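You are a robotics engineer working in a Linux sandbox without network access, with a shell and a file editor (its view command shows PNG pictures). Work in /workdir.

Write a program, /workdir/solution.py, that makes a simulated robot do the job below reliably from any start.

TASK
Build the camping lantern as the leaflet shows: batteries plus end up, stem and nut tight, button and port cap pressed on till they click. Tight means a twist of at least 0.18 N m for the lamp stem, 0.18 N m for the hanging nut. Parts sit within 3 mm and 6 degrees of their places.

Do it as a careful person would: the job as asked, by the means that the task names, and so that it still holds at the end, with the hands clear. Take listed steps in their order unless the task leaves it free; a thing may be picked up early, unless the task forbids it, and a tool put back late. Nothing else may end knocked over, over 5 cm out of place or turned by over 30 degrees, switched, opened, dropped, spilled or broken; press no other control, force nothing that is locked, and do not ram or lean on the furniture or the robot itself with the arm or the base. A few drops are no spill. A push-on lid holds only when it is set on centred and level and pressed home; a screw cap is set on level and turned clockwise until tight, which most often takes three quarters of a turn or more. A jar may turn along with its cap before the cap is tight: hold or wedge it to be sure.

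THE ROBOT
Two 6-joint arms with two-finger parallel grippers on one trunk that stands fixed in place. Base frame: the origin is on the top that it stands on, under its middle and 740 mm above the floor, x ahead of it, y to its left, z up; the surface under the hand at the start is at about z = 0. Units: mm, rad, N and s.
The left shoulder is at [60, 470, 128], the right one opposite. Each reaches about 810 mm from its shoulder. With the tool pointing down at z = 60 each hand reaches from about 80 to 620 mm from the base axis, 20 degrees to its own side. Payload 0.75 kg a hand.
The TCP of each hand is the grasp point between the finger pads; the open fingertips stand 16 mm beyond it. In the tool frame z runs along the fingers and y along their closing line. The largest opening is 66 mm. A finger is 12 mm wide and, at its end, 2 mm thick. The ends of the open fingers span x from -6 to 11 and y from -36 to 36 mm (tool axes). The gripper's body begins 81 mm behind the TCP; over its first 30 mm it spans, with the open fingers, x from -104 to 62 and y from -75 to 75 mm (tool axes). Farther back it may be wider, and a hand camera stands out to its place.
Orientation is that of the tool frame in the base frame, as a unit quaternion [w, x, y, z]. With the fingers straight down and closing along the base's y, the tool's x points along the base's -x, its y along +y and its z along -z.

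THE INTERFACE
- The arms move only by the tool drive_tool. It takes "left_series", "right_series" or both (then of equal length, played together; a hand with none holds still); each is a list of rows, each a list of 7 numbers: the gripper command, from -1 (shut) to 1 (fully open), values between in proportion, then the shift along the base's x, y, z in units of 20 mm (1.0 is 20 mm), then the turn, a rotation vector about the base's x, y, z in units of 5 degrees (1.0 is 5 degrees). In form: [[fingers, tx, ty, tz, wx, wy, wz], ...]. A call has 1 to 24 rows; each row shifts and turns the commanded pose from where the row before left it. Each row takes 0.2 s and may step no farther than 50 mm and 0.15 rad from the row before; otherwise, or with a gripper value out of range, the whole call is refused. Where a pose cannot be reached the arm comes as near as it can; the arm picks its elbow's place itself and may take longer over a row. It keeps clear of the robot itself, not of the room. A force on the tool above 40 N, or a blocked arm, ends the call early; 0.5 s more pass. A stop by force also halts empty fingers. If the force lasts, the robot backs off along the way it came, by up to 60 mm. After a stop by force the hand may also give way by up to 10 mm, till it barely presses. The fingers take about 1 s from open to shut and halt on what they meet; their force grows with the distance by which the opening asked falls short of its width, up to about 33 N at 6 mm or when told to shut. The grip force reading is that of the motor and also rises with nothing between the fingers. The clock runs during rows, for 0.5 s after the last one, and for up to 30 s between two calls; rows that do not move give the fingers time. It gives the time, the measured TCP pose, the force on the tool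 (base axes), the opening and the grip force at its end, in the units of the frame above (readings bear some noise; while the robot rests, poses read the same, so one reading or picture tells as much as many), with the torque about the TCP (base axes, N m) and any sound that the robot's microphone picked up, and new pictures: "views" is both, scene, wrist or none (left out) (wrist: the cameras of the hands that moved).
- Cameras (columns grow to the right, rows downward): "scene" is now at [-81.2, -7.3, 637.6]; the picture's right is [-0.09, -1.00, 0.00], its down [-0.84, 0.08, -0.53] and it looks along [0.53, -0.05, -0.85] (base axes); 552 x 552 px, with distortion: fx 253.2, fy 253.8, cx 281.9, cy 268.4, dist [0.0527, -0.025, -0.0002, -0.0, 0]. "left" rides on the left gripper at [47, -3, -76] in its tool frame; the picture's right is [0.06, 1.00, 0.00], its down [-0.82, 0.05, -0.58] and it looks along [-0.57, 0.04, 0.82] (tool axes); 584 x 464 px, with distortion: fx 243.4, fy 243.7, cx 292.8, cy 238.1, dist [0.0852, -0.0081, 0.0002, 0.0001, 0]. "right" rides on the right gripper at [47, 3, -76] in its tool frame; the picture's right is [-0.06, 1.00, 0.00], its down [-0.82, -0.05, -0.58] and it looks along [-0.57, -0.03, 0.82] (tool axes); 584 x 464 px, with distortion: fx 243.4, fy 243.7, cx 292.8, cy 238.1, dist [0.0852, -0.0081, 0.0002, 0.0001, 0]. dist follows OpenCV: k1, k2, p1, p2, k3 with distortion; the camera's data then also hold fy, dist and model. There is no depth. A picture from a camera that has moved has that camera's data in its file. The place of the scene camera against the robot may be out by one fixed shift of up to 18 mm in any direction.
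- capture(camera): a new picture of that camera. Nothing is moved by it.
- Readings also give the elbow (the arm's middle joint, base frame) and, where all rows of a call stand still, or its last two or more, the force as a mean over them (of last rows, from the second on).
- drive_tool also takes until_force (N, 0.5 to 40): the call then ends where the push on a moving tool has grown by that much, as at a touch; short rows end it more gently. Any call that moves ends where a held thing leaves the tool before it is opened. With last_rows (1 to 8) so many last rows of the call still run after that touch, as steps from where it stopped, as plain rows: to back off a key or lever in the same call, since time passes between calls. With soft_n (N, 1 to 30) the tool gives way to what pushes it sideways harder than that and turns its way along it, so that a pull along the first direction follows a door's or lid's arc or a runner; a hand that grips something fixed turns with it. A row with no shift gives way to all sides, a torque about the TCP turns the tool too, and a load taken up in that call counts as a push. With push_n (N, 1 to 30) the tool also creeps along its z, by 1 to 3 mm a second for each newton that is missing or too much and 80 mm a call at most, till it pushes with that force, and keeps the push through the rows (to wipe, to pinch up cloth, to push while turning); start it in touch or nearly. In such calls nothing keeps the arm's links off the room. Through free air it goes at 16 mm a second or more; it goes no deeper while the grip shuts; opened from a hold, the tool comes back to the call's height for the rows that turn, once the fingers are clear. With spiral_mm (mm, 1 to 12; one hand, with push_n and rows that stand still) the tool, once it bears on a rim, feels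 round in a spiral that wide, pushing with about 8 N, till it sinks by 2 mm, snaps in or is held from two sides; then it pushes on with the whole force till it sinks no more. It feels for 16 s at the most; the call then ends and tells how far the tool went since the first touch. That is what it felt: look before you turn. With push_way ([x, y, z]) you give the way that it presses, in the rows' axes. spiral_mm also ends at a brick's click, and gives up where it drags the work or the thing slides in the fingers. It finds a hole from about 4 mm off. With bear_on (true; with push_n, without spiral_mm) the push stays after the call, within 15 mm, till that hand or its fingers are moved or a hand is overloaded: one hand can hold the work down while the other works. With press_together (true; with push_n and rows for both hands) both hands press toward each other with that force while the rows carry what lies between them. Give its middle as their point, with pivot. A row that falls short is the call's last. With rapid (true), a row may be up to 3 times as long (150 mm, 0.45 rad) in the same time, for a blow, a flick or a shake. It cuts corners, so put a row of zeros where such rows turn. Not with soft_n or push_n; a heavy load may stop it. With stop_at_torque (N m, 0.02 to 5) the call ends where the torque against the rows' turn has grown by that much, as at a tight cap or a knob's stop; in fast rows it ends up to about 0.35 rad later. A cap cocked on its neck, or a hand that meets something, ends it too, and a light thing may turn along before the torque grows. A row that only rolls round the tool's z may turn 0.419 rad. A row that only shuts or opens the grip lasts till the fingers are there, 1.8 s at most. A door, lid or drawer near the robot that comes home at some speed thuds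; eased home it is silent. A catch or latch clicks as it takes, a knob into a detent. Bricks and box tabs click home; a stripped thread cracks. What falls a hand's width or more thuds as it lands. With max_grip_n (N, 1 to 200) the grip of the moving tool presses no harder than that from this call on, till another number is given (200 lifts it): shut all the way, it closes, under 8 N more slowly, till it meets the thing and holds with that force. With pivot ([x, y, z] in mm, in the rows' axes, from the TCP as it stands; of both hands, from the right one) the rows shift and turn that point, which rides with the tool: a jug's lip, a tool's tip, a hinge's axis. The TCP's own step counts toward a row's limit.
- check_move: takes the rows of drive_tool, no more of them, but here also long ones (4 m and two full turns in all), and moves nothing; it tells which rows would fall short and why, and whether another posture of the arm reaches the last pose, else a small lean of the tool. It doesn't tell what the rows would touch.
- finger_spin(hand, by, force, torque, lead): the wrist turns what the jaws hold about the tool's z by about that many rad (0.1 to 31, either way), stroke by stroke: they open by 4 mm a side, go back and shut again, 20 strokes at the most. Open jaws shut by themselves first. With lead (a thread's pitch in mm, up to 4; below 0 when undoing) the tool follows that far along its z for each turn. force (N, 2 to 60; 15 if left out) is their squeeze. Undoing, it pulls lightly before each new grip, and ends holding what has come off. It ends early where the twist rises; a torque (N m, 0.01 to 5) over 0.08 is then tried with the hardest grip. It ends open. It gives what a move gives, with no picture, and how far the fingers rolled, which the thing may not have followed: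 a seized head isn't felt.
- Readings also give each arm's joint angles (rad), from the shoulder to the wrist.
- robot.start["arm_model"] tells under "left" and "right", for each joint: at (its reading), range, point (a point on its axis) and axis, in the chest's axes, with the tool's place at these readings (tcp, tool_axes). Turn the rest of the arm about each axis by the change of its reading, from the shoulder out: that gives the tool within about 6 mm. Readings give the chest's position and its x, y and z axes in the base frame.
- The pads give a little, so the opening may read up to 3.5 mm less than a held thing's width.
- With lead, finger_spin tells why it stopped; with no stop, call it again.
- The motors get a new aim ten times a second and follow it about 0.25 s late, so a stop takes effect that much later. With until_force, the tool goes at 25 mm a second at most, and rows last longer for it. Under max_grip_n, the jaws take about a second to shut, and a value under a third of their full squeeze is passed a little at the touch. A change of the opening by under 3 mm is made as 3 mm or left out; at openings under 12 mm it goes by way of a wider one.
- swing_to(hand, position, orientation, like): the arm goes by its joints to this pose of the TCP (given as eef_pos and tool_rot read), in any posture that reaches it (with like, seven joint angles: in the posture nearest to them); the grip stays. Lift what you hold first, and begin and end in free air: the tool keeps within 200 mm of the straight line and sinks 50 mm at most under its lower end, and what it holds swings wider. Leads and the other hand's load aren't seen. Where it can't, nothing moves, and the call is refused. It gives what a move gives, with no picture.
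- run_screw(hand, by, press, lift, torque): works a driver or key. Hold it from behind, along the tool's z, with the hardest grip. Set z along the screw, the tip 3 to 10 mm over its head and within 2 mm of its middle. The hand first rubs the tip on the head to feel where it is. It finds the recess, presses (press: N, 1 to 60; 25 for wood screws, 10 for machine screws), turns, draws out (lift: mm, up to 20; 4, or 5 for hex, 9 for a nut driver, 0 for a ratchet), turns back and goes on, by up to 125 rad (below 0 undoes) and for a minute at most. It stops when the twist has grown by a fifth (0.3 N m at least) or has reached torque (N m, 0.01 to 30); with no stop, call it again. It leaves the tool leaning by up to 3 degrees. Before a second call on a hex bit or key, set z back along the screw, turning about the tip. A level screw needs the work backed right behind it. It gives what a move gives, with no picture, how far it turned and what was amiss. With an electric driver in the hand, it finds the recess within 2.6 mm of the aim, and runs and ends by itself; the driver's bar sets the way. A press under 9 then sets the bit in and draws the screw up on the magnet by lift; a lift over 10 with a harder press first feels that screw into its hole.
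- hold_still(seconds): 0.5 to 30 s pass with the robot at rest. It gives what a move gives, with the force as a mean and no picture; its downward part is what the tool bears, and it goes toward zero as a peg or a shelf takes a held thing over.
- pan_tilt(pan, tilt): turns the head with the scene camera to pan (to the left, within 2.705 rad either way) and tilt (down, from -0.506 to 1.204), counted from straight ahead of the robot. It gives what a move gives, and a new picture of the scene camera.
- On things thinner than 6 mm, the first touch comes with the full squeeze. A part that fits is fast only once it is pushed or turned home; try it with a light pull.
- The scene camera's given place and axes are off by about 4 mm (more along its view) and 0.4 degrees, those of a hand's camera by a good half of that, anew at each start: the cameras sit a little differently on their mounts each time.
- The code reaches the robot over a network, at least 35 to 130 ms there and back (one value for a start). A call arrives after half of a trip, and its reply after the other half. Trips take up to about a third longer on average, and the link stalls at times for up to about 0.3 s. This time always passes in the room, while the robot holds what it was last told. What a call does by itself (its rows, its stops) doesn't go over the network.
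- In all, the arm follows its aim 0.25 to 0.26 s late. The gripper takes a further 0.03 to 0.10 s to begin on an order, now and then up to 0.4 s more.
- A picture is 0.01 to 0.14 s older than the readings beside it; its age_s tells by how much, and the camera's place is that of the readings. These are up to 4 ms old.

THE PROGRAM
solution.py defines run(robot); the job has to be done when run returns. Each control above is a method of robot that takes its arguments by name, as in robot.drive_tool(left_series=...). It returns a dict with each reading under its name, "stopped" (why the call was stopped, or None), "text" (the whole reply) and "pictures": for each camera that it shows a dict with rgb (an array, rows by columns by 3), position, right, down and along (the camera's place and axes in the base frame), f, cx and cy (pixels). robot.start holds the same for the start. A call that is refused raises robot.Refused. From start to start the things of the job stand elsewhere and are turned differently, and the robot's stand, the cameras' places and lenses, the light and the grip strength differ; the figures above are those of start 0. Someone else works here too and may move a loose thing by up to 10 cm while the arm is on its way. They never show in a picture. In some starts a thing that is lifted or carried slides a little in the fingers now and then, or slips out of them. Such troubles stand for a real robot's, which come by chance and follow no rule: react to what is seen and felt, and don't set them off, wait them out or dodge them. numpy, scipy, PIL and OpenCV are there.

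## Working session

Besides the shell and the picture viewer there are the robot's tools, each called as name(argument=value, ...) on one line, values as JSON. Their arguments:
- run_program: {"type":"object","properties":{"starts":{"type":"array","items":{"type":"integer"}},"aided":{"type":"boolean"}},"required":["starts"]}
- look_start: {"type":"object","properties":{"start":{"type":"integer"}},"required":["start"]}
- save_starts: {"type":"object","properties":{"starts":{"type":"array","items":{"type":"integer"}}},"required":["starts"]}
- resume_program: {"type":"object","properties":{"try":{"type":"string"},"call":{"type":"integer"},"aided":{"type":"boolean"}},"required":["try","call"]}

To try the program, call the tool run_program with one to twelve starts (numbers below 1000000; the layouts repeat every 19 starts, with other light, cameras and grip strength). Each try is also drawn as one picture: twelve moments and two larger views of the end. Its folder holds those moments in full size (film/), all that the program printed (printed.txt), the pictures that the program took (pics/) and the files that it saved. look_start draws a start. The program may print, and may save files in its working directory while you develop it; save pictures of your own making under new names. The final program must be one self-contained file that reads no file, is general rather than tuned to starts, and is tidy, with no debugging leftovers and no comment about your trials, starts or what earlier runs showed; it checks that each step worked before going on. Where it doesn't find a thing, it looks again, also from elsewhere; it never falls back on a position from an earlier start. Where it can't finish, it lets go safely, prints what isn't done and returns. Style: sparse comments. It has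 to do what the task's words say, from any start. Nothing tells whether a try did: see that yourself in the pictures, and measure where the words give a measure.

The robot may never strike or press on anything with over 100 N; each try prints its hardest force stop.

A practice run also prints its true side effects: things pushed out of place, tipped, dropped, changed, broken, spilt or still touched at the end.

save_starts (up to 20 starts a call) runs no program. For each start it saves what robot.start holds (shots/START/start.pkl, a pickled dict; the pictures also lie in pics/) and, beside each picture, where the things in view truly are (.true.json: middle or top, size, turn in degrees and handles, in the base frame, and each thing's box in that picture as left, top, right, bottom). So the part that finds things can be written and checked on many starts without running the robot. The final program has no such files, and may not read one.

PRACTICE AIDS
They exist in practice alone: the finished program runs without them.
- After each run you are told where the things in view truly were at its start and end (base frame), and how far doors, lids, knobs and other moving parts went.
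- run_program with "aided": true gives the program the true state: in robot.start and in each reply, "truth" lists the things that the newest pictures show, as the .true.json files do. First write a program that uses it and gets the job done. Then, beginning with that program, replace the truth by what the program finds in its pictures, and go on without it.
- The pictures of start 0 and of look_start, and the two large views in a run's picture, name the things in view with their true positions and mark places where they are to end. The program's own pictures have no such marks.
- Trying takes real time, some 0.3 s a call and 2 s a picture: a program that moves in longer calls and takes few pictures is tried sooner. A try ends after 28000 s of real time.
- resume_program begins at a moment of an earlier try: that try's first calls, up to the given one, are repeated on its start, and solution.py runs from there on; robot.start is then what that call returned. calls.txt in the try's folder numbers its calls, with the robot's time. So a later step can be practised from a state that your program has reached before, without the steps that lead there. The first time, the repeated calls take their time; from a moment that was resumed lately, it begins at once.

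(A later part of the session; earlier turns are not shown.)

```bash
cd /workdir; wc -l src/*.py; cat src/a_geom.py src/b_shapes.py
```

```text
  119 src/a_geom.py
  177 src/b_shapes.py
  145 src/c_vision.py
  289 src/d_world.py
  306 src/e_arm.py
  143 src/f_job.py
  190 src/g_skills.py
  328 src/h_build.py
 1697 total
"""Builds the camping lantern with two arms, guided by the scene and hand cameras.

One Kalman filter holds the errors of the arms and cameras and the pose of every part; each picture
refines it by fitting the parts' outlines. Lengths are in mm, angles in rad.
"""
import contextlib
import copy
import itertools

import cv2
import numpy as np
from numpy.linalg import inv, norm
from scipy.spatial import ConvexHull
from scipy.spatial.transform import Rotation

X, Y, Z = np.eye(3)
PI = np.pi
DEG = PI / 180


class Trouble(Exception):
    """A step cannot be done as things stand."""


# ---------------------------------------------------------------- geometry

def rot(w):
    return cv2.Rodrigues(np.asarray(w, float))[0]


def rotvec(R):
    return Rotation.from_matrix(R).as_rotvec()


def frame(p=(0, 0, 0), R=np.eye(3)):
    T = np.eye(4)
    T[:3, :3], T[:3, 3] = R, p
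    return T


def upright(x, y, z=0, yaw=0):
    return frame((x, y, z), rot(Z * yaw))


def shifted(T, d):
    return frame(T[:3, 3] + d, T[:3, :3])


def nudge(d):
    return frame(d[:3], rot(d[3:]))


def carry(T, points):
    return np.asarray(points, float) @ T[:3, :3].T + T[:3, 3]


def adjoint(T):
    R = T[:3, :3]
    return np.block([[R, np.cross(T[:3, 3], R.T).T], [np.zeros((3, 3)), R]])


def unit(v):
    return v / (norm(v, axis=-1, keepdims=True) + 1e-9)


def bearing(v):
    return np.arctan2(v[1], v[0])


def level(angle):
    return np.stack([np.cos(angle), np.sin(angle), 0 * angle], -1)


def wrap(angle):
    return (angle + PI) % (2 * PI) - PI


def lean(T):
    return np.arccos(np.clip(T[2, 2], -1, 1))


def heading(azimuth, pitch=0):
    """Tool axes: fingers down, camera looking towards azimuth, fingers swung that way by pitch."""
    return rot(Z * azimuth) @ rot(-Y * pitch) @ np.diag([-1.0, 1, -1])


# ---------------------------------------------------------------- kinematics

FLANGE = np.array([[0, 0, 1.0], [0, 1, 0], [-1, 0, 0]])
UPPER_ARM, CRANK, FOREARM, HAND = 305.94, 0.1974, 300, 200
JOINT_MIN = np.array([-3.0, -1.75, 0.46, -2.6, 0.2, -2.95])
JOINT_MAX = np.array([3.0, 1.18, 2.8, 2.6, 2.15, 2.95])


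def forward(shoulder, q):
    """The tool frame, and the axis and a point of each joint."""
    waist = rot(Z * q[0])
    elbow = shoulder + waist @ rot(Y * (q[1] + CRANK)) @ Z * UPPER_ARM
    fore = waist @ rot(Y * (q[1] + q[2] - PI / 2))
    wrist = elbow + fore[:, 0] * FOREARM
    bent = fore @ rot(X * q[3]) @ rot(Y * q[4])
    tool = frame(wrist + HAND * bent[:, 0], bent @ rot(X * q[5]) @ FLANGE)
    axes = np.array([Z, waist[:, 1], waist[:, 1], fore[:, 0], bent[:, 1], bent[:, 0]])
    return tool, axes, np.array([shoulder, shoulder, elbow, wrist, wrist, wrist])


def inverse(shoulder, T, strict=True):
    """Joint angles for a tool frame; if strict, None outside the comfortable range."""
    w = T[:3, 3] - HAND * T[:3, 2] - shoulder
    d = norm(w)
    rise = np.arccos(np.clip((UPPER_ARM ** 2 + d * d - FOREARM ** 2) / (2 * UPPER_ARM * d), -1, 1))
    bend = np.arccos(np.clip((UPPER_ARM ** 2 + FOREARM ** 2 - d * d) / (2 * UPPER_ARM * FOREARM), -1, 1))
    q = [bearing(w), np.arccos(w[2] / d) - rise - CRANK, PI - bend + CRANK]
    L = (rot(Z * q[0]) @ rot(Y * (q[1] + q[2] - PI / 2))).T @ T[:3, :3] @ FLANGE.T
    q = np.array(q + [np.arctan2(L[1, 0], -L[2, 0]), np.arccos(np.clip(L[0, 0], -1, 1)),
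                      np.arctan2(L[0, 1], L[0, 2])])
    return None if strict and ((q < JOINT_MIN) | (q > JOINT_MAX)).any() else q


# ---------------------------------------------------------------- shapes

def circle(r, z, x=0, y=0, n=None):
    """Points and tangents of a level circle; with a negative radius it runs clockwise."""
    n = n or max(48, int(2 * PI * abs(r)))
    a = np.arange(n) * 2 * PI / n
    return level(a) * r + (x, y, z), level(a + PI / 2)


def segment(a, b):
    a, b = np.array(a, float), np.array(b, float)
    f = np.arange(1.5, norm(b - a) - 1)[:, None]
    return a + f * unit(b - a), unit(b - a) + 0 * f


def corners(box):
    return np.array(list(itertools.product(*np.reshape(box, (3, 2)))), float)


def box_edges(box):
    return [segment(a, b) for a, b in itertools.combinations(corners(box), 2) if (a != b).sum() == 1]


def turned(*profile, x=0, y=0):
    """The cones (x, y, r0, z0, r1, z1) of a solid of revolution given by points (r, z)."""
    return [(x, y, *a, *b) for a, b in zip(profile, profile[1:]) if b[1] > a[1]]


def grid(xs, ys, zs):
    return np.array(list(itertools.product(xs, ys, zs)), float)


def box_gap(points, boxes):
    points = points[:, None]
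    return norm(np.maximum(boxes[..., 0] - points, points - boxes[..., 1]).clip(0), axis=2).min(initial=60)


def box_cloud(boxes):
    return np.vstack([grid(*[np.linspace(a, b, int(2 + (b - a) / 15)) for a, b in box]) for box in boxes])


class Shape:
    """Solids, the sharp edges that a camera sees on them, and points of known colour."""

    def __init__(self, cones=(), boxes=(), edges=(), skin=(), belly=()):
        self.cones = np.array(cones, float).reshape(-1, 6)
        self.boxes = np.array(boxes, float).reshape(-1, 3, 2)
        self.edge, self.tangent = map(np.vstack, zip(*edges))
        self.skin = dict(skin)
        self.belly = belly  # radius, height and half-axis of the outer and inner bulge of a glass
        cloud = [circle(np.interp(z, (z0, z1), (r0, r1)), z, x, y, int(4 + max(r0, r1) / 2))[0]
                 for x, y, r0, z0, r1, z1 in self.cones for z in np.linspace(z0, z1, int(2 + (z1 - z0) / 15))]
        self.cloud = np.vstack(cloud + [box_cloud([box]) for box in self.boxes])
        self.middle = (self.cloud.min(0) + self.cloud.max(0)) / 2
        self.span = norm(self.cloud - self.middle, axis=1).max()
        self.radius, self.height = self.cones[:, [2, 4]].max(initial=0), self.cloud[:, 2].max()

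    def outline(self, eye, step):
        """Points and tangents of the edges and of the silhouette, about step apart."""
        keep = np.diff(np.arange(len(self.edge) + 1) // max(step, 1)) > 0
        points, tangents = [self.edge[keep]], [self.tangent[keep]]
        for x, y, r0, z0, r1, z1 in self.cones:
            slope, d = (r1 - r0) / (z1 - z0), eye - (x, y, z0)
            c = (r0 + slope * d[2]) / (norm(d[:2]) + 1e-6)
            n = int((z1 - z0) * norm(d[:2]) / norm(d) / step + 0.5)
            if abs(c) < 0.95 and n and not (self.belly and slope):
                for side in (1, -1):
                    out, h = level(bearing(d) + side * np.arccos(c)), (np.arange(n)[:, None] + 0.5) / n * (z1 - z0)
                    points.append((x, y, z0) + out * (r0 + slope * h) + Z * h)
                    tangents.append(side * unit(out * slope + Z) + 0 * h)
        for r, z, half in self.belly[int(norm(eye) > 400):]:
            d = (eye - Z * z) / (r, r, half)
            across = unit(np.cross(d, Z + 1e-3 * X))
            axes = np.array([across, np.cross(unit(d), across), unit(d)]) * (r, r, half)
            p, t = circle(np.sqrt(max(1 - 1 / (d @ d), 0)), 1 / norm(d), n=int(2 * PI * r / step))
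            keep = abs(p @ axes[:, 2]) < 0.6 * half
            points.append(p[keep] @ axes + Z * z)
            tangents.append(unit(t[keep] @ axes))
        return np.vstack(points), np.vstack(tangents)

    def hides(self, points, eye, margin):
        """Which points the solids, grown by margin, hide from the eye."""
        hidden = np.zeros(len(points), bool)
        p, d = points[:, None], (eye - points)[:, None] + 1e-6
        if len(self.boxes):
            a, b = (self.boxes[..., 0] - margin - p) / d, (self.boxes[..., 1] + margin - p) / d
            hidden |= (np.minimum(a, b).max(2).clip(0) < np.maximum(a, b).min(2).clip(max=1)).any(1)
        if len(self.cones):
            x, y, r0, z0, r1, z1 = self.cones.T
            a, b = (z0 - margin - p[..., 2]) / d[..., 2], (z1 + margin - p[..., 2]) / d[..., 2]
            first, last = np.minimum(a, b).clip(0), np.maximum(a, b).clip(max=1)
            slope = (r1 - r0) / (z1 - z0)
            u, v, r, dr = p[..., 0] - x, p[..., 1] - y, r0 + margin + slope * (p[..., 2] - z0), slope * d[..., 2]
            A = d[..., 0] ** 2 + d[..., 1] ** 2 - dr ** 2
            B = u * d[..., 0] + v * d[..., 1] - r * dr
            s = np.array([first, last, np.clip(-B / A, first, last)])
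            hidden |= ((first < last) & ((A * s * s + 2 * B * s + u * u + v * v - r * r).min(0) < 0)).any(1)
        return hidden


def hoops(*circles):
    return np.vstack([circle(r, z, n=16)[0] for r, z in circles])


def cylinder(r, h, colour):
    return Shape(turned((r, 0), (r, h)), edges=[circle(r, 0), circle(r, h)],
                 skin={colour: hoops((r, 0.3 * h), (r, 0.7 * h), (0.5 * r, h))})


DECK = 40
WELLS = 29 * level(np.arange(4) * PI / 2)[:, :2]
ROD_HOLES = 54.2 * level(np.arange(4) * PI / 2 + PI / 4)[:, :2]
PINS = {'button': (-18.5, -84.6), 'cap': (18.5, -84.6)}
SOCKETS = [(-56 - 42.7 * i, 0) for i in range(4)]
RACK_BOARD = (-204.5, 25, -25, 25, 0, 8)
LEAFLET = (0, 2, -211, 211, 0, 300)


def base_shape():
    rim, tangent = circle(63.8, DECK)
    free = (abs(rim[:, 0]) > 38) | (rim[:, 1] > 0)
    console = [(-37, -53), (-37, -103), (37, -103), (37, -53)]
    edges = [(rim[free], tangent[free]), (rim[free] - Z * (DECK - 0.5), tangent[free])]
    edges += [segment((*a, z), (*b, z)) for a, b in zip(console, console[1:]) for z in (0.5, DECK)]
    edges += [segment((*a, 0.5), (*a, DECK)) for a in console[1:3]]
    edges += [circle(13.4, DECK, *w) for w in WELLS] + [circle(3.3, DECK, *h) for h in ROD_HOLES]
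    top = np.vstack([hoops((46, DECK), (60, DECK), (63.8, 20)), grid((-30, -8, 8, 30), (-66, -76, -97), [DECK])])
    return Shape(turned((63.8, 0.5), (63.8, DECK)) + turned((4, DECK), (4, 100)), [(-37, 37, -103, -50, 0.5, DECK)],
                 edges, {'green': top})


def rack_shape(filled=()):
    """The rack, with the stem and rods that stand at the filled places."""
    cones = [(x, y, 10, 8, 10, 35) for x, y in SOCKETS] + [(x, y, 3, 35, 3, 168) for x, y in filled if x]
    skin = {'brown': grid(np.linspace(-198, 18, 12), (-17, 17), [8]), 'wood': grid((-228, -216, 40), (-15, 0, 15), [0])}
    if (0, 0) in filled:
        cones += turned((12.5, 8), (12.5, 88), (3, 88), (3, 144))
        skin['white'] = hoops((12.5, 20), (12.5, 45), (12.5, 70))
    return Shape(cones, [RACK_BOARD], box_edges(RACK_BOARD) + [circle(10, 35, *s) for s in SOCKETS], skin)


SHAPES = {
    'leaflet': Shape(boxes=[LEAFLET], edges=[segment((0, y, 0), (0, y, 150)) for y in (-211, 211)]
                     + [segment((0, -211, 0), (0, 211, 0))],
                     skin={'grey': grid([0], np.linspace(-200, 200, 20), [10]),
                           'wood': grid([0], (-240, -225, 225, 240), np.linspace(5, 45, 5))}),
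    'base': base_shape(),
    'hood': Shape(turned((64, 0), (64, 14), (22, 26), (22, 40)),
                  edges=[circle(64, 0), circle(64, 14), circle(22, 40), circle(4.5, 40)],
                  skin={'green': hoops((58, 16), (40, 21), (12, 40))}),
    'cover': Shape(turned((47.9, 0), (47.9, 27), (24.8, 27), (24.8, 45)),
                   edges=[circle(47.9, 0), circle(47.9, 27), circle(24.8, 45), circle(4.4, 45)],
                   skin={'green': hoops((48, 12), (40, 27), (15, 45))}),
    'reflector': Shape(turned((24, 0), (24, 6), (44.8, 6), (44.8, 9.2), (14.6, 9.2), (14.6, 23.4)),
                       edges=[circle(44.8, 9.2), circle(14.6, 23.4), circle(3.4, 23.4)],
                       skin={'grey': hoops((39, 9.2), (28, 9.2))}),
    'rack': rack_shape(),
    'stem': Shape(turned((12.5, 0), (12.5, 79.6), (2.8, 79.6), (2.8, 136)), edges=[circle(12.5, 79.6), circle(2.8, 136)],
                  skin={'white': hoops((12.5, 30), (12.5, 50), (12.5, 70), (8, 79.6))}),
    'rod': Shape(turned((2.9, 0), (2.9, 160)), edges=[circle(2.9, 0), circle(2.9, 160)]),
    'diffuser': Shape(turned((18, 0), (18, 73.5)), edges=[circle(18, 0), circle(18, 73.5), circle(14, 73.5)],
                      skin={'white': hoops((18, 20), (18, 45), (18, 65), (16, 73.5))}),
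    'battery': Shape(turned((13, 0), (13, 48)), edges=[circle(13, 0), circle(13, 48)],
                     skin={'blue': hoops((13, 16), (13, 28), (13, 40)), 'grey': hoops((8, 48))}),
    'seal': Shape(turned((30.2, 0), (30.2, 7.6)), edges=[circle(30.2, 0), circle(30.2, 7.6), circle(25.5, 7.6)],
                  skin={'red': hoops((27.8, 7.6), (30.2, 4))}),
    'button': cylinder(12.5, 15.5, 'yellow'),
    'nut': Shape(turned((9.2, 0), (9.2, 5.7), (16.4, 5.7), (16.4, 18.4), (12, 18.4), (12, 21.3)),
                 edges=[circle(9.2, 0), circle(16.4, 5.7), circle(16.4, 18.4), circle(12, 21.3)],
                 skin={'black': hoops((16.4, 9), (16.4, 15), (13, 5.7), (14, 18.4)), 'yellow': hoops((9.2, 2), (6.5, 0))}),
    'cap': cylinder(9, 13.5, 'black'),
    'globe': Shape(turned((28, 0), (28, 14), (39, 29), (44.5, 50), (39, 71), (28, 86), (28, 100)),
                   edges=[circle(28.1, 100), circle(-25, 100)], belly=[(43.7, 50, 41), (40.6, 50, 39)],
                   skin={'pale': hoops((36, 50), (30, 40), (30, 60))}),
}
```

```bash
cd /workdir; cat src/c_vision.py src/d_world.py
```

```text
# ---------------------------------------------------------------- pictures

def ramp(value, zero, one):
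    return np.clip((value - zero) / (one - zero), 0, 1)


class View:
    """A picture with the camera that took it. Colours are judged against the wood of the table."""

    def __init__(self, picture, camera):
        self.camera, self.signed = camera, False
        self.f = np.array([picture['f'], picture.get('fy', picture['f'])])
        self.centre = np.array([picture['cx'], picture['cy']])
        self.dist = np.array(picture.get('dist', np.zeros(5)), float)
        self.rgb = cv2.GaussianBlur(picture['rgb'].astype(np.float32), (0, 0), 0.6)
        self.usable = np.zeros(self.rgb.shape[:2], np.uint8)
        self.usable[3:-3, 3:-3] = 1
        light = np.log(self.rgb + 8)
        warmth, tint = light[..., 0] - light[..., 2], light[..., 0] - light[..., 1]
        wood = (abs(warmth - 0.55) < 0.2) & (abs(tint - 0.22) < 0.1) & (self.rgb[..., 0] > 80)
        if wood.mean() > 0.04:
            camera.wood = np.median(self.rgb[wood], 0)
        r, g, b = cv2.split(self.rgb * (WOOD / camera.wood).astype(np.float32))
        self.feature = cv2.merge([(r + g + b) / 3, 1.3 * (r - g), 1.3 * ((r + g) / 2 - b)])
        self.slope = [cv2.Sobel(self.feature, -1, 1 - i, i) / 8 for i in (0, 1)]
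        blue, green = np.log((b + 8) / (r + 8)), np.log((g + 8) / (r + 8))
        bright = np.maximum(np.maximum(r, g), b)
        lit = ramp(bright, 25, 45)
        plain = lit * ramp(green, 0.2, 0.1) * ramp(blue, 0.35, 0.2)
        self.colour = {
            'green': lit * ramp(green, 0.1, 0.3) * ramp(green - blue, 0.1, 0.3),
            'blue': lit * ramp(blue, 0.2, 0.5) * ramp(blue - green, 0.05, 0.2),
            'red': lit * ramp(green, -0.4, -0.6),
            'yellow': ramp(bright, 50, 80) * ramp(green - blue, 0.7, 1.0),
            'brown': lit * ramp(blue, -0.72, -0.88) * ramp(green, -0.75, -0.6),
            'wood': lit * ramp(abs(blue + 0.58), 0.25, 0.15) * ramp(abs(green + 0.22), 0.15, 0.08),
            'black': ramp(bright, 100, 60) * ramp(green, 0.3, 0.15),
            'grey': plain * ramp(blue, -0.35, -0.2),
            'white': plain * ramp(blue, -0.48, -0.36) * ramp(bright, 70, 110)}
        wood = self.colour['wood'] * ramp(blue, -0.42, -0.52) + 1e-4
        usual = cv2.blur(wood * blue.clip(-0.75, -0.5), (121, 121)) / cv2.blur(wood, (121, 121))
        self.colour['pale'] = plain * ramp(blue - usual, 0.04, 0.12) * ramp(blue, -0.1, -0.25)
        self.haze = np.log((np.minimum(np.minimum(r, g), b) + 20) / (bright + 20))

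    def glassy(self):
        """The same view, in which edges are those of the haze that glass lays over what is behind it."""
        view = copy.copy(self)
        view.feature, view.signed = cv2.merge([300 * self.haze] * 3), True
        view.slope = [cv2.Sobel(view.feature, -1, 1 - i, i) / 8 for i in (0, 1)]
        return view

    def pixels(self, local):
        p = local[..., :2] / np.maximum(local[..., 2:], 1)
        rr = np.minimum((p * p).sum(-1, keepdims=True), 3)
        k1, k2, p1, p2, k3 = self.dist
        p = p * (1 + rr * (k1 + rr * (k2 + rr * k3))) + 2 * p[..., :1] * p[..., 1:] * (p1, p2) \
            + (rr + 2 * p * p) * (p2, p1)
        return p * self.f + self.centre

    def project(self, points):
        return self.pixels(carry(inv(self.camera.pose()), points))

    def on_plane(self, uv, z):
        """Where the rays through these pixels reach height z; nan if they don't."""
        K = np.array([[self.f[0], 0, self.centre[0]], [0, self.f[1], self.centre[1]], [0, 0, 1]])
        p = cv2.undistortPoints(np.array(uv, float).reshape(-1, 1, 2), K, self.dist)[:, 0]
        T = self.camera.pose()
        d = np.c_[p, np.ones(len(p))] @ T[:3, :3].T
        s = (z - T[2, 3]) / d[:, 2:]
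        return T[:3, 3] + d * np.where(s > 0, s, np.nan)

    def sample(self, image, uv):
        uv = np.atleast_2d(uv).astype(np.float32)
        uv = uv if uv.ndim == 3 else uv[None]
        return cv2.remap(image, uv[..., 0], uv[..., 1], cv2.INTER_LINEAR, borderMode=cv2.BORDER_CONSTANT)

    def shows(self, points):
        local = carry(inv(self.camera.pose()), points)
        u, v = self.pixels(local).round().astype(int).clip(0, np.array(self.usable.shape[::-1]) - 1).T
        return (local[:, 2] > 15) & (norm(local[:, :2], axis=1) < 1.6 * local[:, 2]) & (self.usable[v, u] > 0)

    def cover(self, points, grow, mask=None):
        """Rule out the part of the picture within the hull of these points."""
        local = carry(inv(self.camera.pose()), points)
        local = local[local[:, 2] > 5]
        if len(local) > 2:
            hull = cv2.convexHull(self.pixels(local).clip(-3000, 3000).round().astype(np.int32))
            mask = self.usable if mask is None else mask
            cv2.fillConvexPoly(mask, hull, 0)
            cv2.polylines(mask, [hull], True, 0, 2 * grow + 1)

    def trace(self, points, tangents):
        """Pixels and pixel normals of a curve."""
        uv = self.project(points)
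        d = unit(self.project(points + 0.1 * tangents) - uv)
        return uv, np.c_[d[:, 1], -d[:, 0]]

    def motion(self, points, normals):
        """How far each point's pixel moves along its normal for a twist of the points."""
        T = self.camera.pose()
        local = carry(inv(T), points)
        uv = self.pixels(local)
        d = np.array([((self.pixels(local + 0.01 * a) - uv) * normals).sum(1) for a in T[:3, :3]]).T / 0.01
        return np.c_[d, np.cross(points, d)]

    def contrast(self, step):
        return step[..., 0] if self.signed else norm(step, axis=2)

    def edges(self, uv, normals, reach, from_dark=False):
        """The best edge within reach along each normal, and a weight for it."""
        offsets = np.arange(-reach - 1.5, reach + 1.6, 0.5)
        line = uv[:, None] + normals[:, None] * offsets[:, None]
        along = normals[:, None, ::-1] * (1.2, -1.2)
        f = sum(self.sample(self.feature, line + k * along) for k in (-1, 0, 1)) / 3
        step = (f[:, 4:] - f[:, :-4]) / 2
        g = step[..., 0] * (f[:, :-4, 0] < 80) if from_dark else self.contrast(step)
        mid, offsets = g[:, 1:-1].clip(0), offsets[3:-3]
        merit = (mid >= g[:, :-2]) * (mid > g[:, 2:]) * mid / (mid + 15) * np.exp(-0.8 * (offsets / reach) ** 2)
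        i, j = np.arange(len(uv)), merit.argmax(1)
        a, b, c = g[i, j], g[i, j + 1], g[i, j + 2]
        found = offsets[j] + 0.25 * np.clip((a - c) / np.minimum(a - 2 * b + c, -1e-6), -1, 1)
        return uv + normals * found[:, None], (merit.max(1) > 0) * b * b / (b * b + 36)

    def match(self, uv, normals, skin, reach, stride):
        """The shift of an outline and its coloured points that suits the picture best, and its score."""
        best = np.zeros(2)
        uv, normals = uv[::1 + len(uv) // 120], normals[::1 + len(uv) // 120, None]
        for reach, stride in ((reach, stride), (stride, 0.5)):
            steps = np.arange(-(reach // stride), reach // stride + 1) * stride
            shifts = best + grid(steps, steps, [0])[:, :2]
            gu, gv = (self.sample(s, uv[:, None] + shifts) for s in self.slope)
            across = self.contrast(gu * normals[..., :1] + gv * normals[..., 1:])
            along = abs(self.contrast(gu * normals[..., 1:] - gv * normals[..., :1]))
            sharp = np.maximum(across - along, 0)
            score = (sharp / (sharp + 5)).mean(0)
            if skin:
                colours = np.vstack([self.sample(self.colour[name], p[:, None] + shifts) for name, p in skin.items()])
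                score += (colours.mean(0) - score) * min(len(colours) / 30, 0.5)
            best = shifts[score.argmax()]
        return best, score.max()


WOOD = np.array([165.0, 131, 88])


# ---------------------------------------------------------------- estimation

ON_TABLE = np.array([1, 1, 0, 0, 0, 0.0])


class Filter:
    """Mean and covariance of all the small corrections."""

    def __init__(self):
        self.x, self.P = np.zeros(0), np.zeros((0, 0))

    def add(self, sigma):
        index = len(self.x) + np.arange(len(sigma))
        self.x, self.P = np.pad(self.x, (0, len(sigma))), np.pad(self.P, (0, len(sigma)))
        self.reset(index, sigma)
        return index

    def reset(self, index, sigma):
        self.x[index] = self.P[index] = self.P[:, index] = 0
        self.loosen(index, sigma)

    def loosen(self, index, sigma):
        self.P[index, index] += np.square(sigma)

    def fade(self, index, sigma, keep):
        self.x[index] *= keep
        self.P[index] *= keep
        self.P[:, index] *= keep
        self.loosen(index, sigma * np.sqrt(1 - keep ** 2))

    def observe(self, H, miss, sigma):
        gain = self.P @ H / (H @ self.P @ H + sigma ** 2)
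        self.x, self.P = self.x + gain * miss, self.P - np.outer(gain, H @ self.P)


class Node:
    """A frame that rides on a parent frame (or stands in the room), with an estimated correction."""

    def __init__(self, state, parent=None, local=np.eye(4), sigma=np.zeros(6)):
        self.state, self.index = state, state.add(sigma)
        self.put(parent, local, sigma)

    def put(self, parent, local, sigma, pivot=None):
        """Start afresh; sigma is along and about the parent's axes through the pivot."""
        self.parent, self.local = parent, local
        self.pivot = frame(local[:3, 3] if pivot is None else pivot)
        self.state.reset(self.index, sigma)

    def pass_to(self, parent, sigma, pivot=None):
        """Ride on another parent from now on, keeping what is known of the pose."""
        above, G = (parent.pose(), self.gain() - parent.gain()) if parent else (np.eye(4), self.gain())
        self.parent, self.local = parent, inv(above) @ self.pose()
        self.pivot = frame(self.local[:3, 3] if pivot is None else pivot)
        J = np.eye(len(self.state.x))
        J[self.index] = inv(adjoint(above @ self.pivot)) @ G
        self.state.x[self.index], self.state.P = 0, J @ self.state.P @ J.T
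        self.state.loosen(self.index, sigma)

    def pin(self, point, other, axis, value, sigma):
        """Learn how far along an axis of the other frame (or of the room) a point of this one lies."""
        T, G = (other.pose(), self.gain() - other.gain()) if other else (np.eye(4), self.gain())
        p, a = carry(self.pose(), point), T[:3, :3] @ axis
        self.state.observe(np.r_[a, np.cross(p, a)] @ G, value - a @ (p - T[:3, 3]), sigma)

    def doubt(self, other):
        """The level direction in which the origin's place on another frame is least sure, and by how much."""
        H = np.c_[[X, Y], np.cross(self.at, [X, Y])] @ (self.gain() - other.gain())
        variances, axes = np.linalg.eigh(H @ self.state.P @ H.T)
        return np.r_[axes[:, 1], 0], np.sqrt(variances[1])

    def relative(self):
        return self.pivot @ nudge(self.state.x[self.index]) @ shifted(self.local, -self.pivot[:3, 3])

    def pose(self):
        return self.parent.pose() @ self.relative() if self.parent else self.relative()

    def gain(self):
        """The twist of this frame for a change of each state."""
        G = self.parent.gain() if self.parent else np.zeros((6, len(self.state.x)))
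        pivot = shifted(self.pivot, self.state.x[self.index[:3]])
        G[:, self.index] += adjoint(self.parent.pose() @ pivot if self.parent else pivot)
        return G

    @property
    def at(self):
        return self.pose()[:3, 3]


class Camera(Node):
    wood = WOOD


class Thing(Node):
    def __init__(self, state, kind):
        super().__init__(state)
        self.kind, self.shape, self.found, self.fitted = kind, SHAPES[kind], False, False

    @property
    def known(self):
        return self.found and getattr(self.parent, 'known', True)

    @property
    def lies(self):
        return lean(self.pose()) > 50 * DEG

    @property
    def yaw(self):
        return bearing(self.pose()[:3, 2 if self.lies else 0])

    @property
    def middle(self):
        return carry(self.pose(), self.shape.middle)


def camera_frame(picture):
    u, _, vt = np.linalg.svd(np.array([picture['right'], picture['down'], picture['along']], float).T)
    return frame(picture['position'], u @ vt)


class World:
    """The things on the table, and how pictures tell where they are."""

    def __init__(self):
        self.state = Filter()
        self.things = []

    def add(self, kind):
        self.things.append(Thing(self.state, kind))
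        return self.things[-1]

    def visible(self, view, thing, T, local):
        """Which of the thing's own points the view shows when the thing is at T."""
        points, eye = carry(T, local), view.camera.at
        keep = view.shows(points) & (bool(thing.shape.belly) | ~thing.shape.hides(local, carry(inv(T), eye), -0.3))
        middle = carry(T, thing.shape.middle)
        for other in self.things:
            if other.known and other is not thing and (other.fitted or not other.shape.belly) and keep.any():
                d = other.middle - eye
                aside = norm(d - unit(middle - eye) * np.clip(d @ unit(middle - eye), 0, norm(middle - eye)))
                if aside < other.shape.span + thing.shape.span:
                    back = inv(other.pose())
                    keep &= ~other.shape.hides(carry(back, points), carry(back, eye), -0.3)
        return keep

    def outline(self, view, thing, T):
        eye = carry(inv(T), view.camera.at)
        spacing = np.clip(thing.shape.span / 8, 1, 4 * norm(eye - thing.shape.middle) / view.f[0])
        points, tangents = thing.shape.outline(eye, spacing)
        keep = self.visible(view, thing, T, points)
        return points[keep], tangents[keep]

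    def skin(self, view, thing, T):
        seen = {name: p[self.visible(view, thing, T, p)] for name, p in thing.shape.skin.items()}
        return {name: view.project(carry(T, p)) for name, p in seen.items() if len(p)}

    def align(self, view, uv, normals, covariance, skin, reach):
        """The outline, shifted and scaled within what is in doubt so that it suits the picture best."""
        centre = uv.mean(0)
        swell = ((uv - centre) * normals).sum(1)
        doubt = min(2 * np.sqrt(swell @ covariance @ swell) / (swell @ swell), 0.08)
        n = min(int(doubt * abs(swell).mean() / 1.2), 3)
        tries = [centre + (uv - centre) * (1 + doubt * i / max(n, 1)) for i in range(-n, n + 1)]
        found = [view.match(p, normals, skin, reach, 1 + (reach > 12) + (reach > 45)) for p in tries]
        best = np.argmax([score for _, score in found])
        return tries[best] + found[best][0]

    def fit(self, view, thing, within=90):
        """Refine the estimate by the thing's outline. True if it is seen, False if not, None if out of sight."""
        state, start = self.state, self.state.x.copy()
        view = view.glassy() if thing.shape.belly else view
        G = thing.gain() - view.camera.gain()
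        S = G @ state.P @ G.T
        for turn, reach in enumerate((5, 4, 3, 2.5, 2)):
            T = thing.pose()
            if turn in (0, 2):
                local, tangents = self.outline(view, thing, T)
                if len(local) < 14:
                    state.x = start
                    return None
            uv, normals = view.trace(carry(T, local), tangents @ T[:3, :3].T)
            if turn == 0:
                J = view.motion(carry(T, local), normals)
                doubt = 3 * np.sqrt(((J @ S) * J).sum(1).max())
                if doubt > 4:
                    uv = self.align(view, uv, normals, J @ S @ J.T, self.skin(view, thing, T), min(doubt, within))
                reach = np.clip(doubt, 2.5, reach)
            target, weight = view.edges(uv, normals, reach)
            for _ in range(2):
                points = carry(thing.pose(), local)
                miss = ((target - view.project(points)) * normals).sum(1)
                spread = ((target - uv) * normals).sum(1) if turn == 0 else miss
                J = view.motion(points, normals)
                Jw = J.T * weight / (1 + (spread / (0.3 * reach)) ** 2) / 1.2 ** 2
                blend = inv(np.eye(6) + Jw @ J @ S)
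                pull = blend @ Jw @ (miss + J @ G @ (state.x - start))
                state.x = start + state.P @ G.T @ pull
        thing.support = np.mean(weight * (abs(miss) < 1.2))
        skin = self.skin(view, thing, thing.pose())
        colours = np.concatenate([view.sample(view.colour[name], p)[0] for name, p in skin.items()] + [[1]])
        thing.colour, thing.surprise = colours.mean(), pull @ S @ pull
        if thing.support < (0.25 if thing.shape.belly else 0.45) or thing.colour < 0.4 or thing.surprise > 40:
            state.x = start
            return False
        PG = state.P @ G.T
        state.P = state.P - PG @ blend @ Jw @ J @ PG.T
        state.P = (state.P + state.P.T) / 2
        return True

    def prospects(self, view, thing, rest):
        """Places on the table where the thing's colour shows and no other thing accounts for it."""
        colour, patch = next(iter(thing.shape.skin.items()))
        free = view.usable.copy()
        for other in self.things:
            if other.known and other is not thing and not other.shape.belly:
                view.cover(carry(other.pose(), other.shape.cloud), 1, free)
        spots = TABLE + Z * carry(rest, patch)[:, 2].mean()
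        uv, shown = view.project(spots), view.shows(spots.reshape(-1, 3)).reshape(spots.shape[:2])
        amount, wood = (view.sample(view.colour[name] * free, uv) * shown for name in (colour, 'wood'))
        if thing.kind == 'leaflet':
            amount = cv2.blur(amount * np.roll(wood, 4, 0), (106, 15))
            for side in (-70, 70):
                amount *= np.roll(cv2.blur(wood, (20, 10)), (-6, side), (0, 1))
        else:
            size = np.clip(thing.shape.span * 0.75, 6, 45) / 4
            amount = cv2.GaussianBlur(amount, (0, 0), size) - cv2.GaussianBlur(amount, (0, 0), 2.5 * size)
            table = cv2.convexHull(cv2.findNonZero((cv2.blur(wood, (9, 9)) > 0.5 * wood.max() - 0.01).astype(np.uint8)))
            amount *= cv2.fillConvexPoly(np.zeros_like(amount), table, 1)
        peak = (amount == cv2.dilate(amount, np.ones((7, 7)))) & (amount > 0.02)
        return spots[peak][np.argsort(-amount[peak])]

    def rate(self, view, thing, T, within=30):
        """How well the thing near T suits the picture, and the pose that suits best."""
        view = view.glassy() if thing.shape.belly else view
        local, tangents = self.outline(view, thing, T)
        skin = self.skin(view, thing, T)
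        colour, patch = next(iter(thing.shape.skin.items()))
        facing = (~thing.shape.hides(patch, carry(inv(T), view.camera.at), -0.3)).sum()
        if len(local) < 14 or len(skin.get(colour, ())) <= 0.45 * facing or view.shows(carry(T, thing.shape.cloud)).mean() < 0.4:
            return 0, T
        middle = carry(T, [patch.mean(0)])
        reach = 2 + min((6 + 0.3 * thing.shape.span) * view.f[0] / norm(middle - view.camera.at), within)
        shift, score = view.match(*view.trace(carry(T, local), tangents @ T[:3, :3].T), skin, reach, max(1, reach // 10))
        if thing.kind != 'leaflet':
            hull = cv2.convexHull(view.project(carry(T, thing.shape.cloud)).astype(np.float32))[:, 0] + shift
            around = hull + 4 * unit(hull - hull.mean(0))
            score -= 0.5 * view.sample(view.colour[colour], around).mean()
        moved = view.on_plane(view.project(middle) + shift, middle[0, 2]) - middle
        return (score, shifted(T, moved[0])) if np.isfinite(moved).all() else (0, T)

    def search(self, view, thing, rests, near=None, within=np.inf):
        """Look for the thing on the table, resting in one of the given ways."""
        patch = next(iter(thing.shape.skin.values())).mean(0)
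        spots = [p for p in self.prospects(view, thing, rests[0]) if near is None or norm((p - near)[:2]) < within]
        return self.choose(view, thing, [shifted(rest, (spot - carry(rest, patch)) * (1, 1, 0))
                                         for spot in spots[:5 if len(rests) > 1 else 12] for rest in rests],
                           0.2 * (len(rests) > 1))

    def choose(self, view, thing, poses, turn):
        """Put the thing at the best of these poses, if the picture bears it out."""
        state, best = self.state, 0.4
        chosen = *_, x, P = thing.parent, thing.local, thing.pivot, state.x, state.P
        for score, T in sorted([self.rate(view, thing, T) for T in poses], key=lambda r: -r[0])[:6 if turn else 3]:
            if score > max(best - 0.2 * bool(turn), 0.37):
                state.x, state.P = x.copy(), P.copy()
                thing.put(None, T, np.array([30, 30, 0, 0, 0, turn]), carry(T, thing.shape.middle))
                if self.fit(view, thing, within=3) and (score := max(score, self.rate(view, thing, thing.pose(), 0)[0])) > best:
                    best, chosen = score, (None, thing.local, thing.pivot, state.x, state.P)
        thing.parent, thing.local, thing.pivot, state.x, state.P = chosen
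        thing.found |= best > 0.4
        thing.score = best
        return best > 0.4


TABLE = grid(np.arange(-140, 760, 4), np.arange(-680, 680, 4), [0]).reshape(-1, 340, 3)


def standing(kind):
    """The ways in which a thing of this kind can stand on the table."""
    if kind == 'leaflet':
        return [frame(R=rot(Z * yaw * DEG) @ rot(Y * 35 * DEG)) for yaw in range(-24, 25, 2)]
    return [upright(0, 0, 0, yaw * DEG)
            for yaw in range(0, 360, {'base': 15, 'rack': 5}.get(kind, 360))]


def lying(kind):
    r = SHAPES[kind].radius
    return [frame(Z * r, rot(Z * yaw * DEG) @ rot(Y * PI / 2)) for yaw in range(0, 360, 20)]
```

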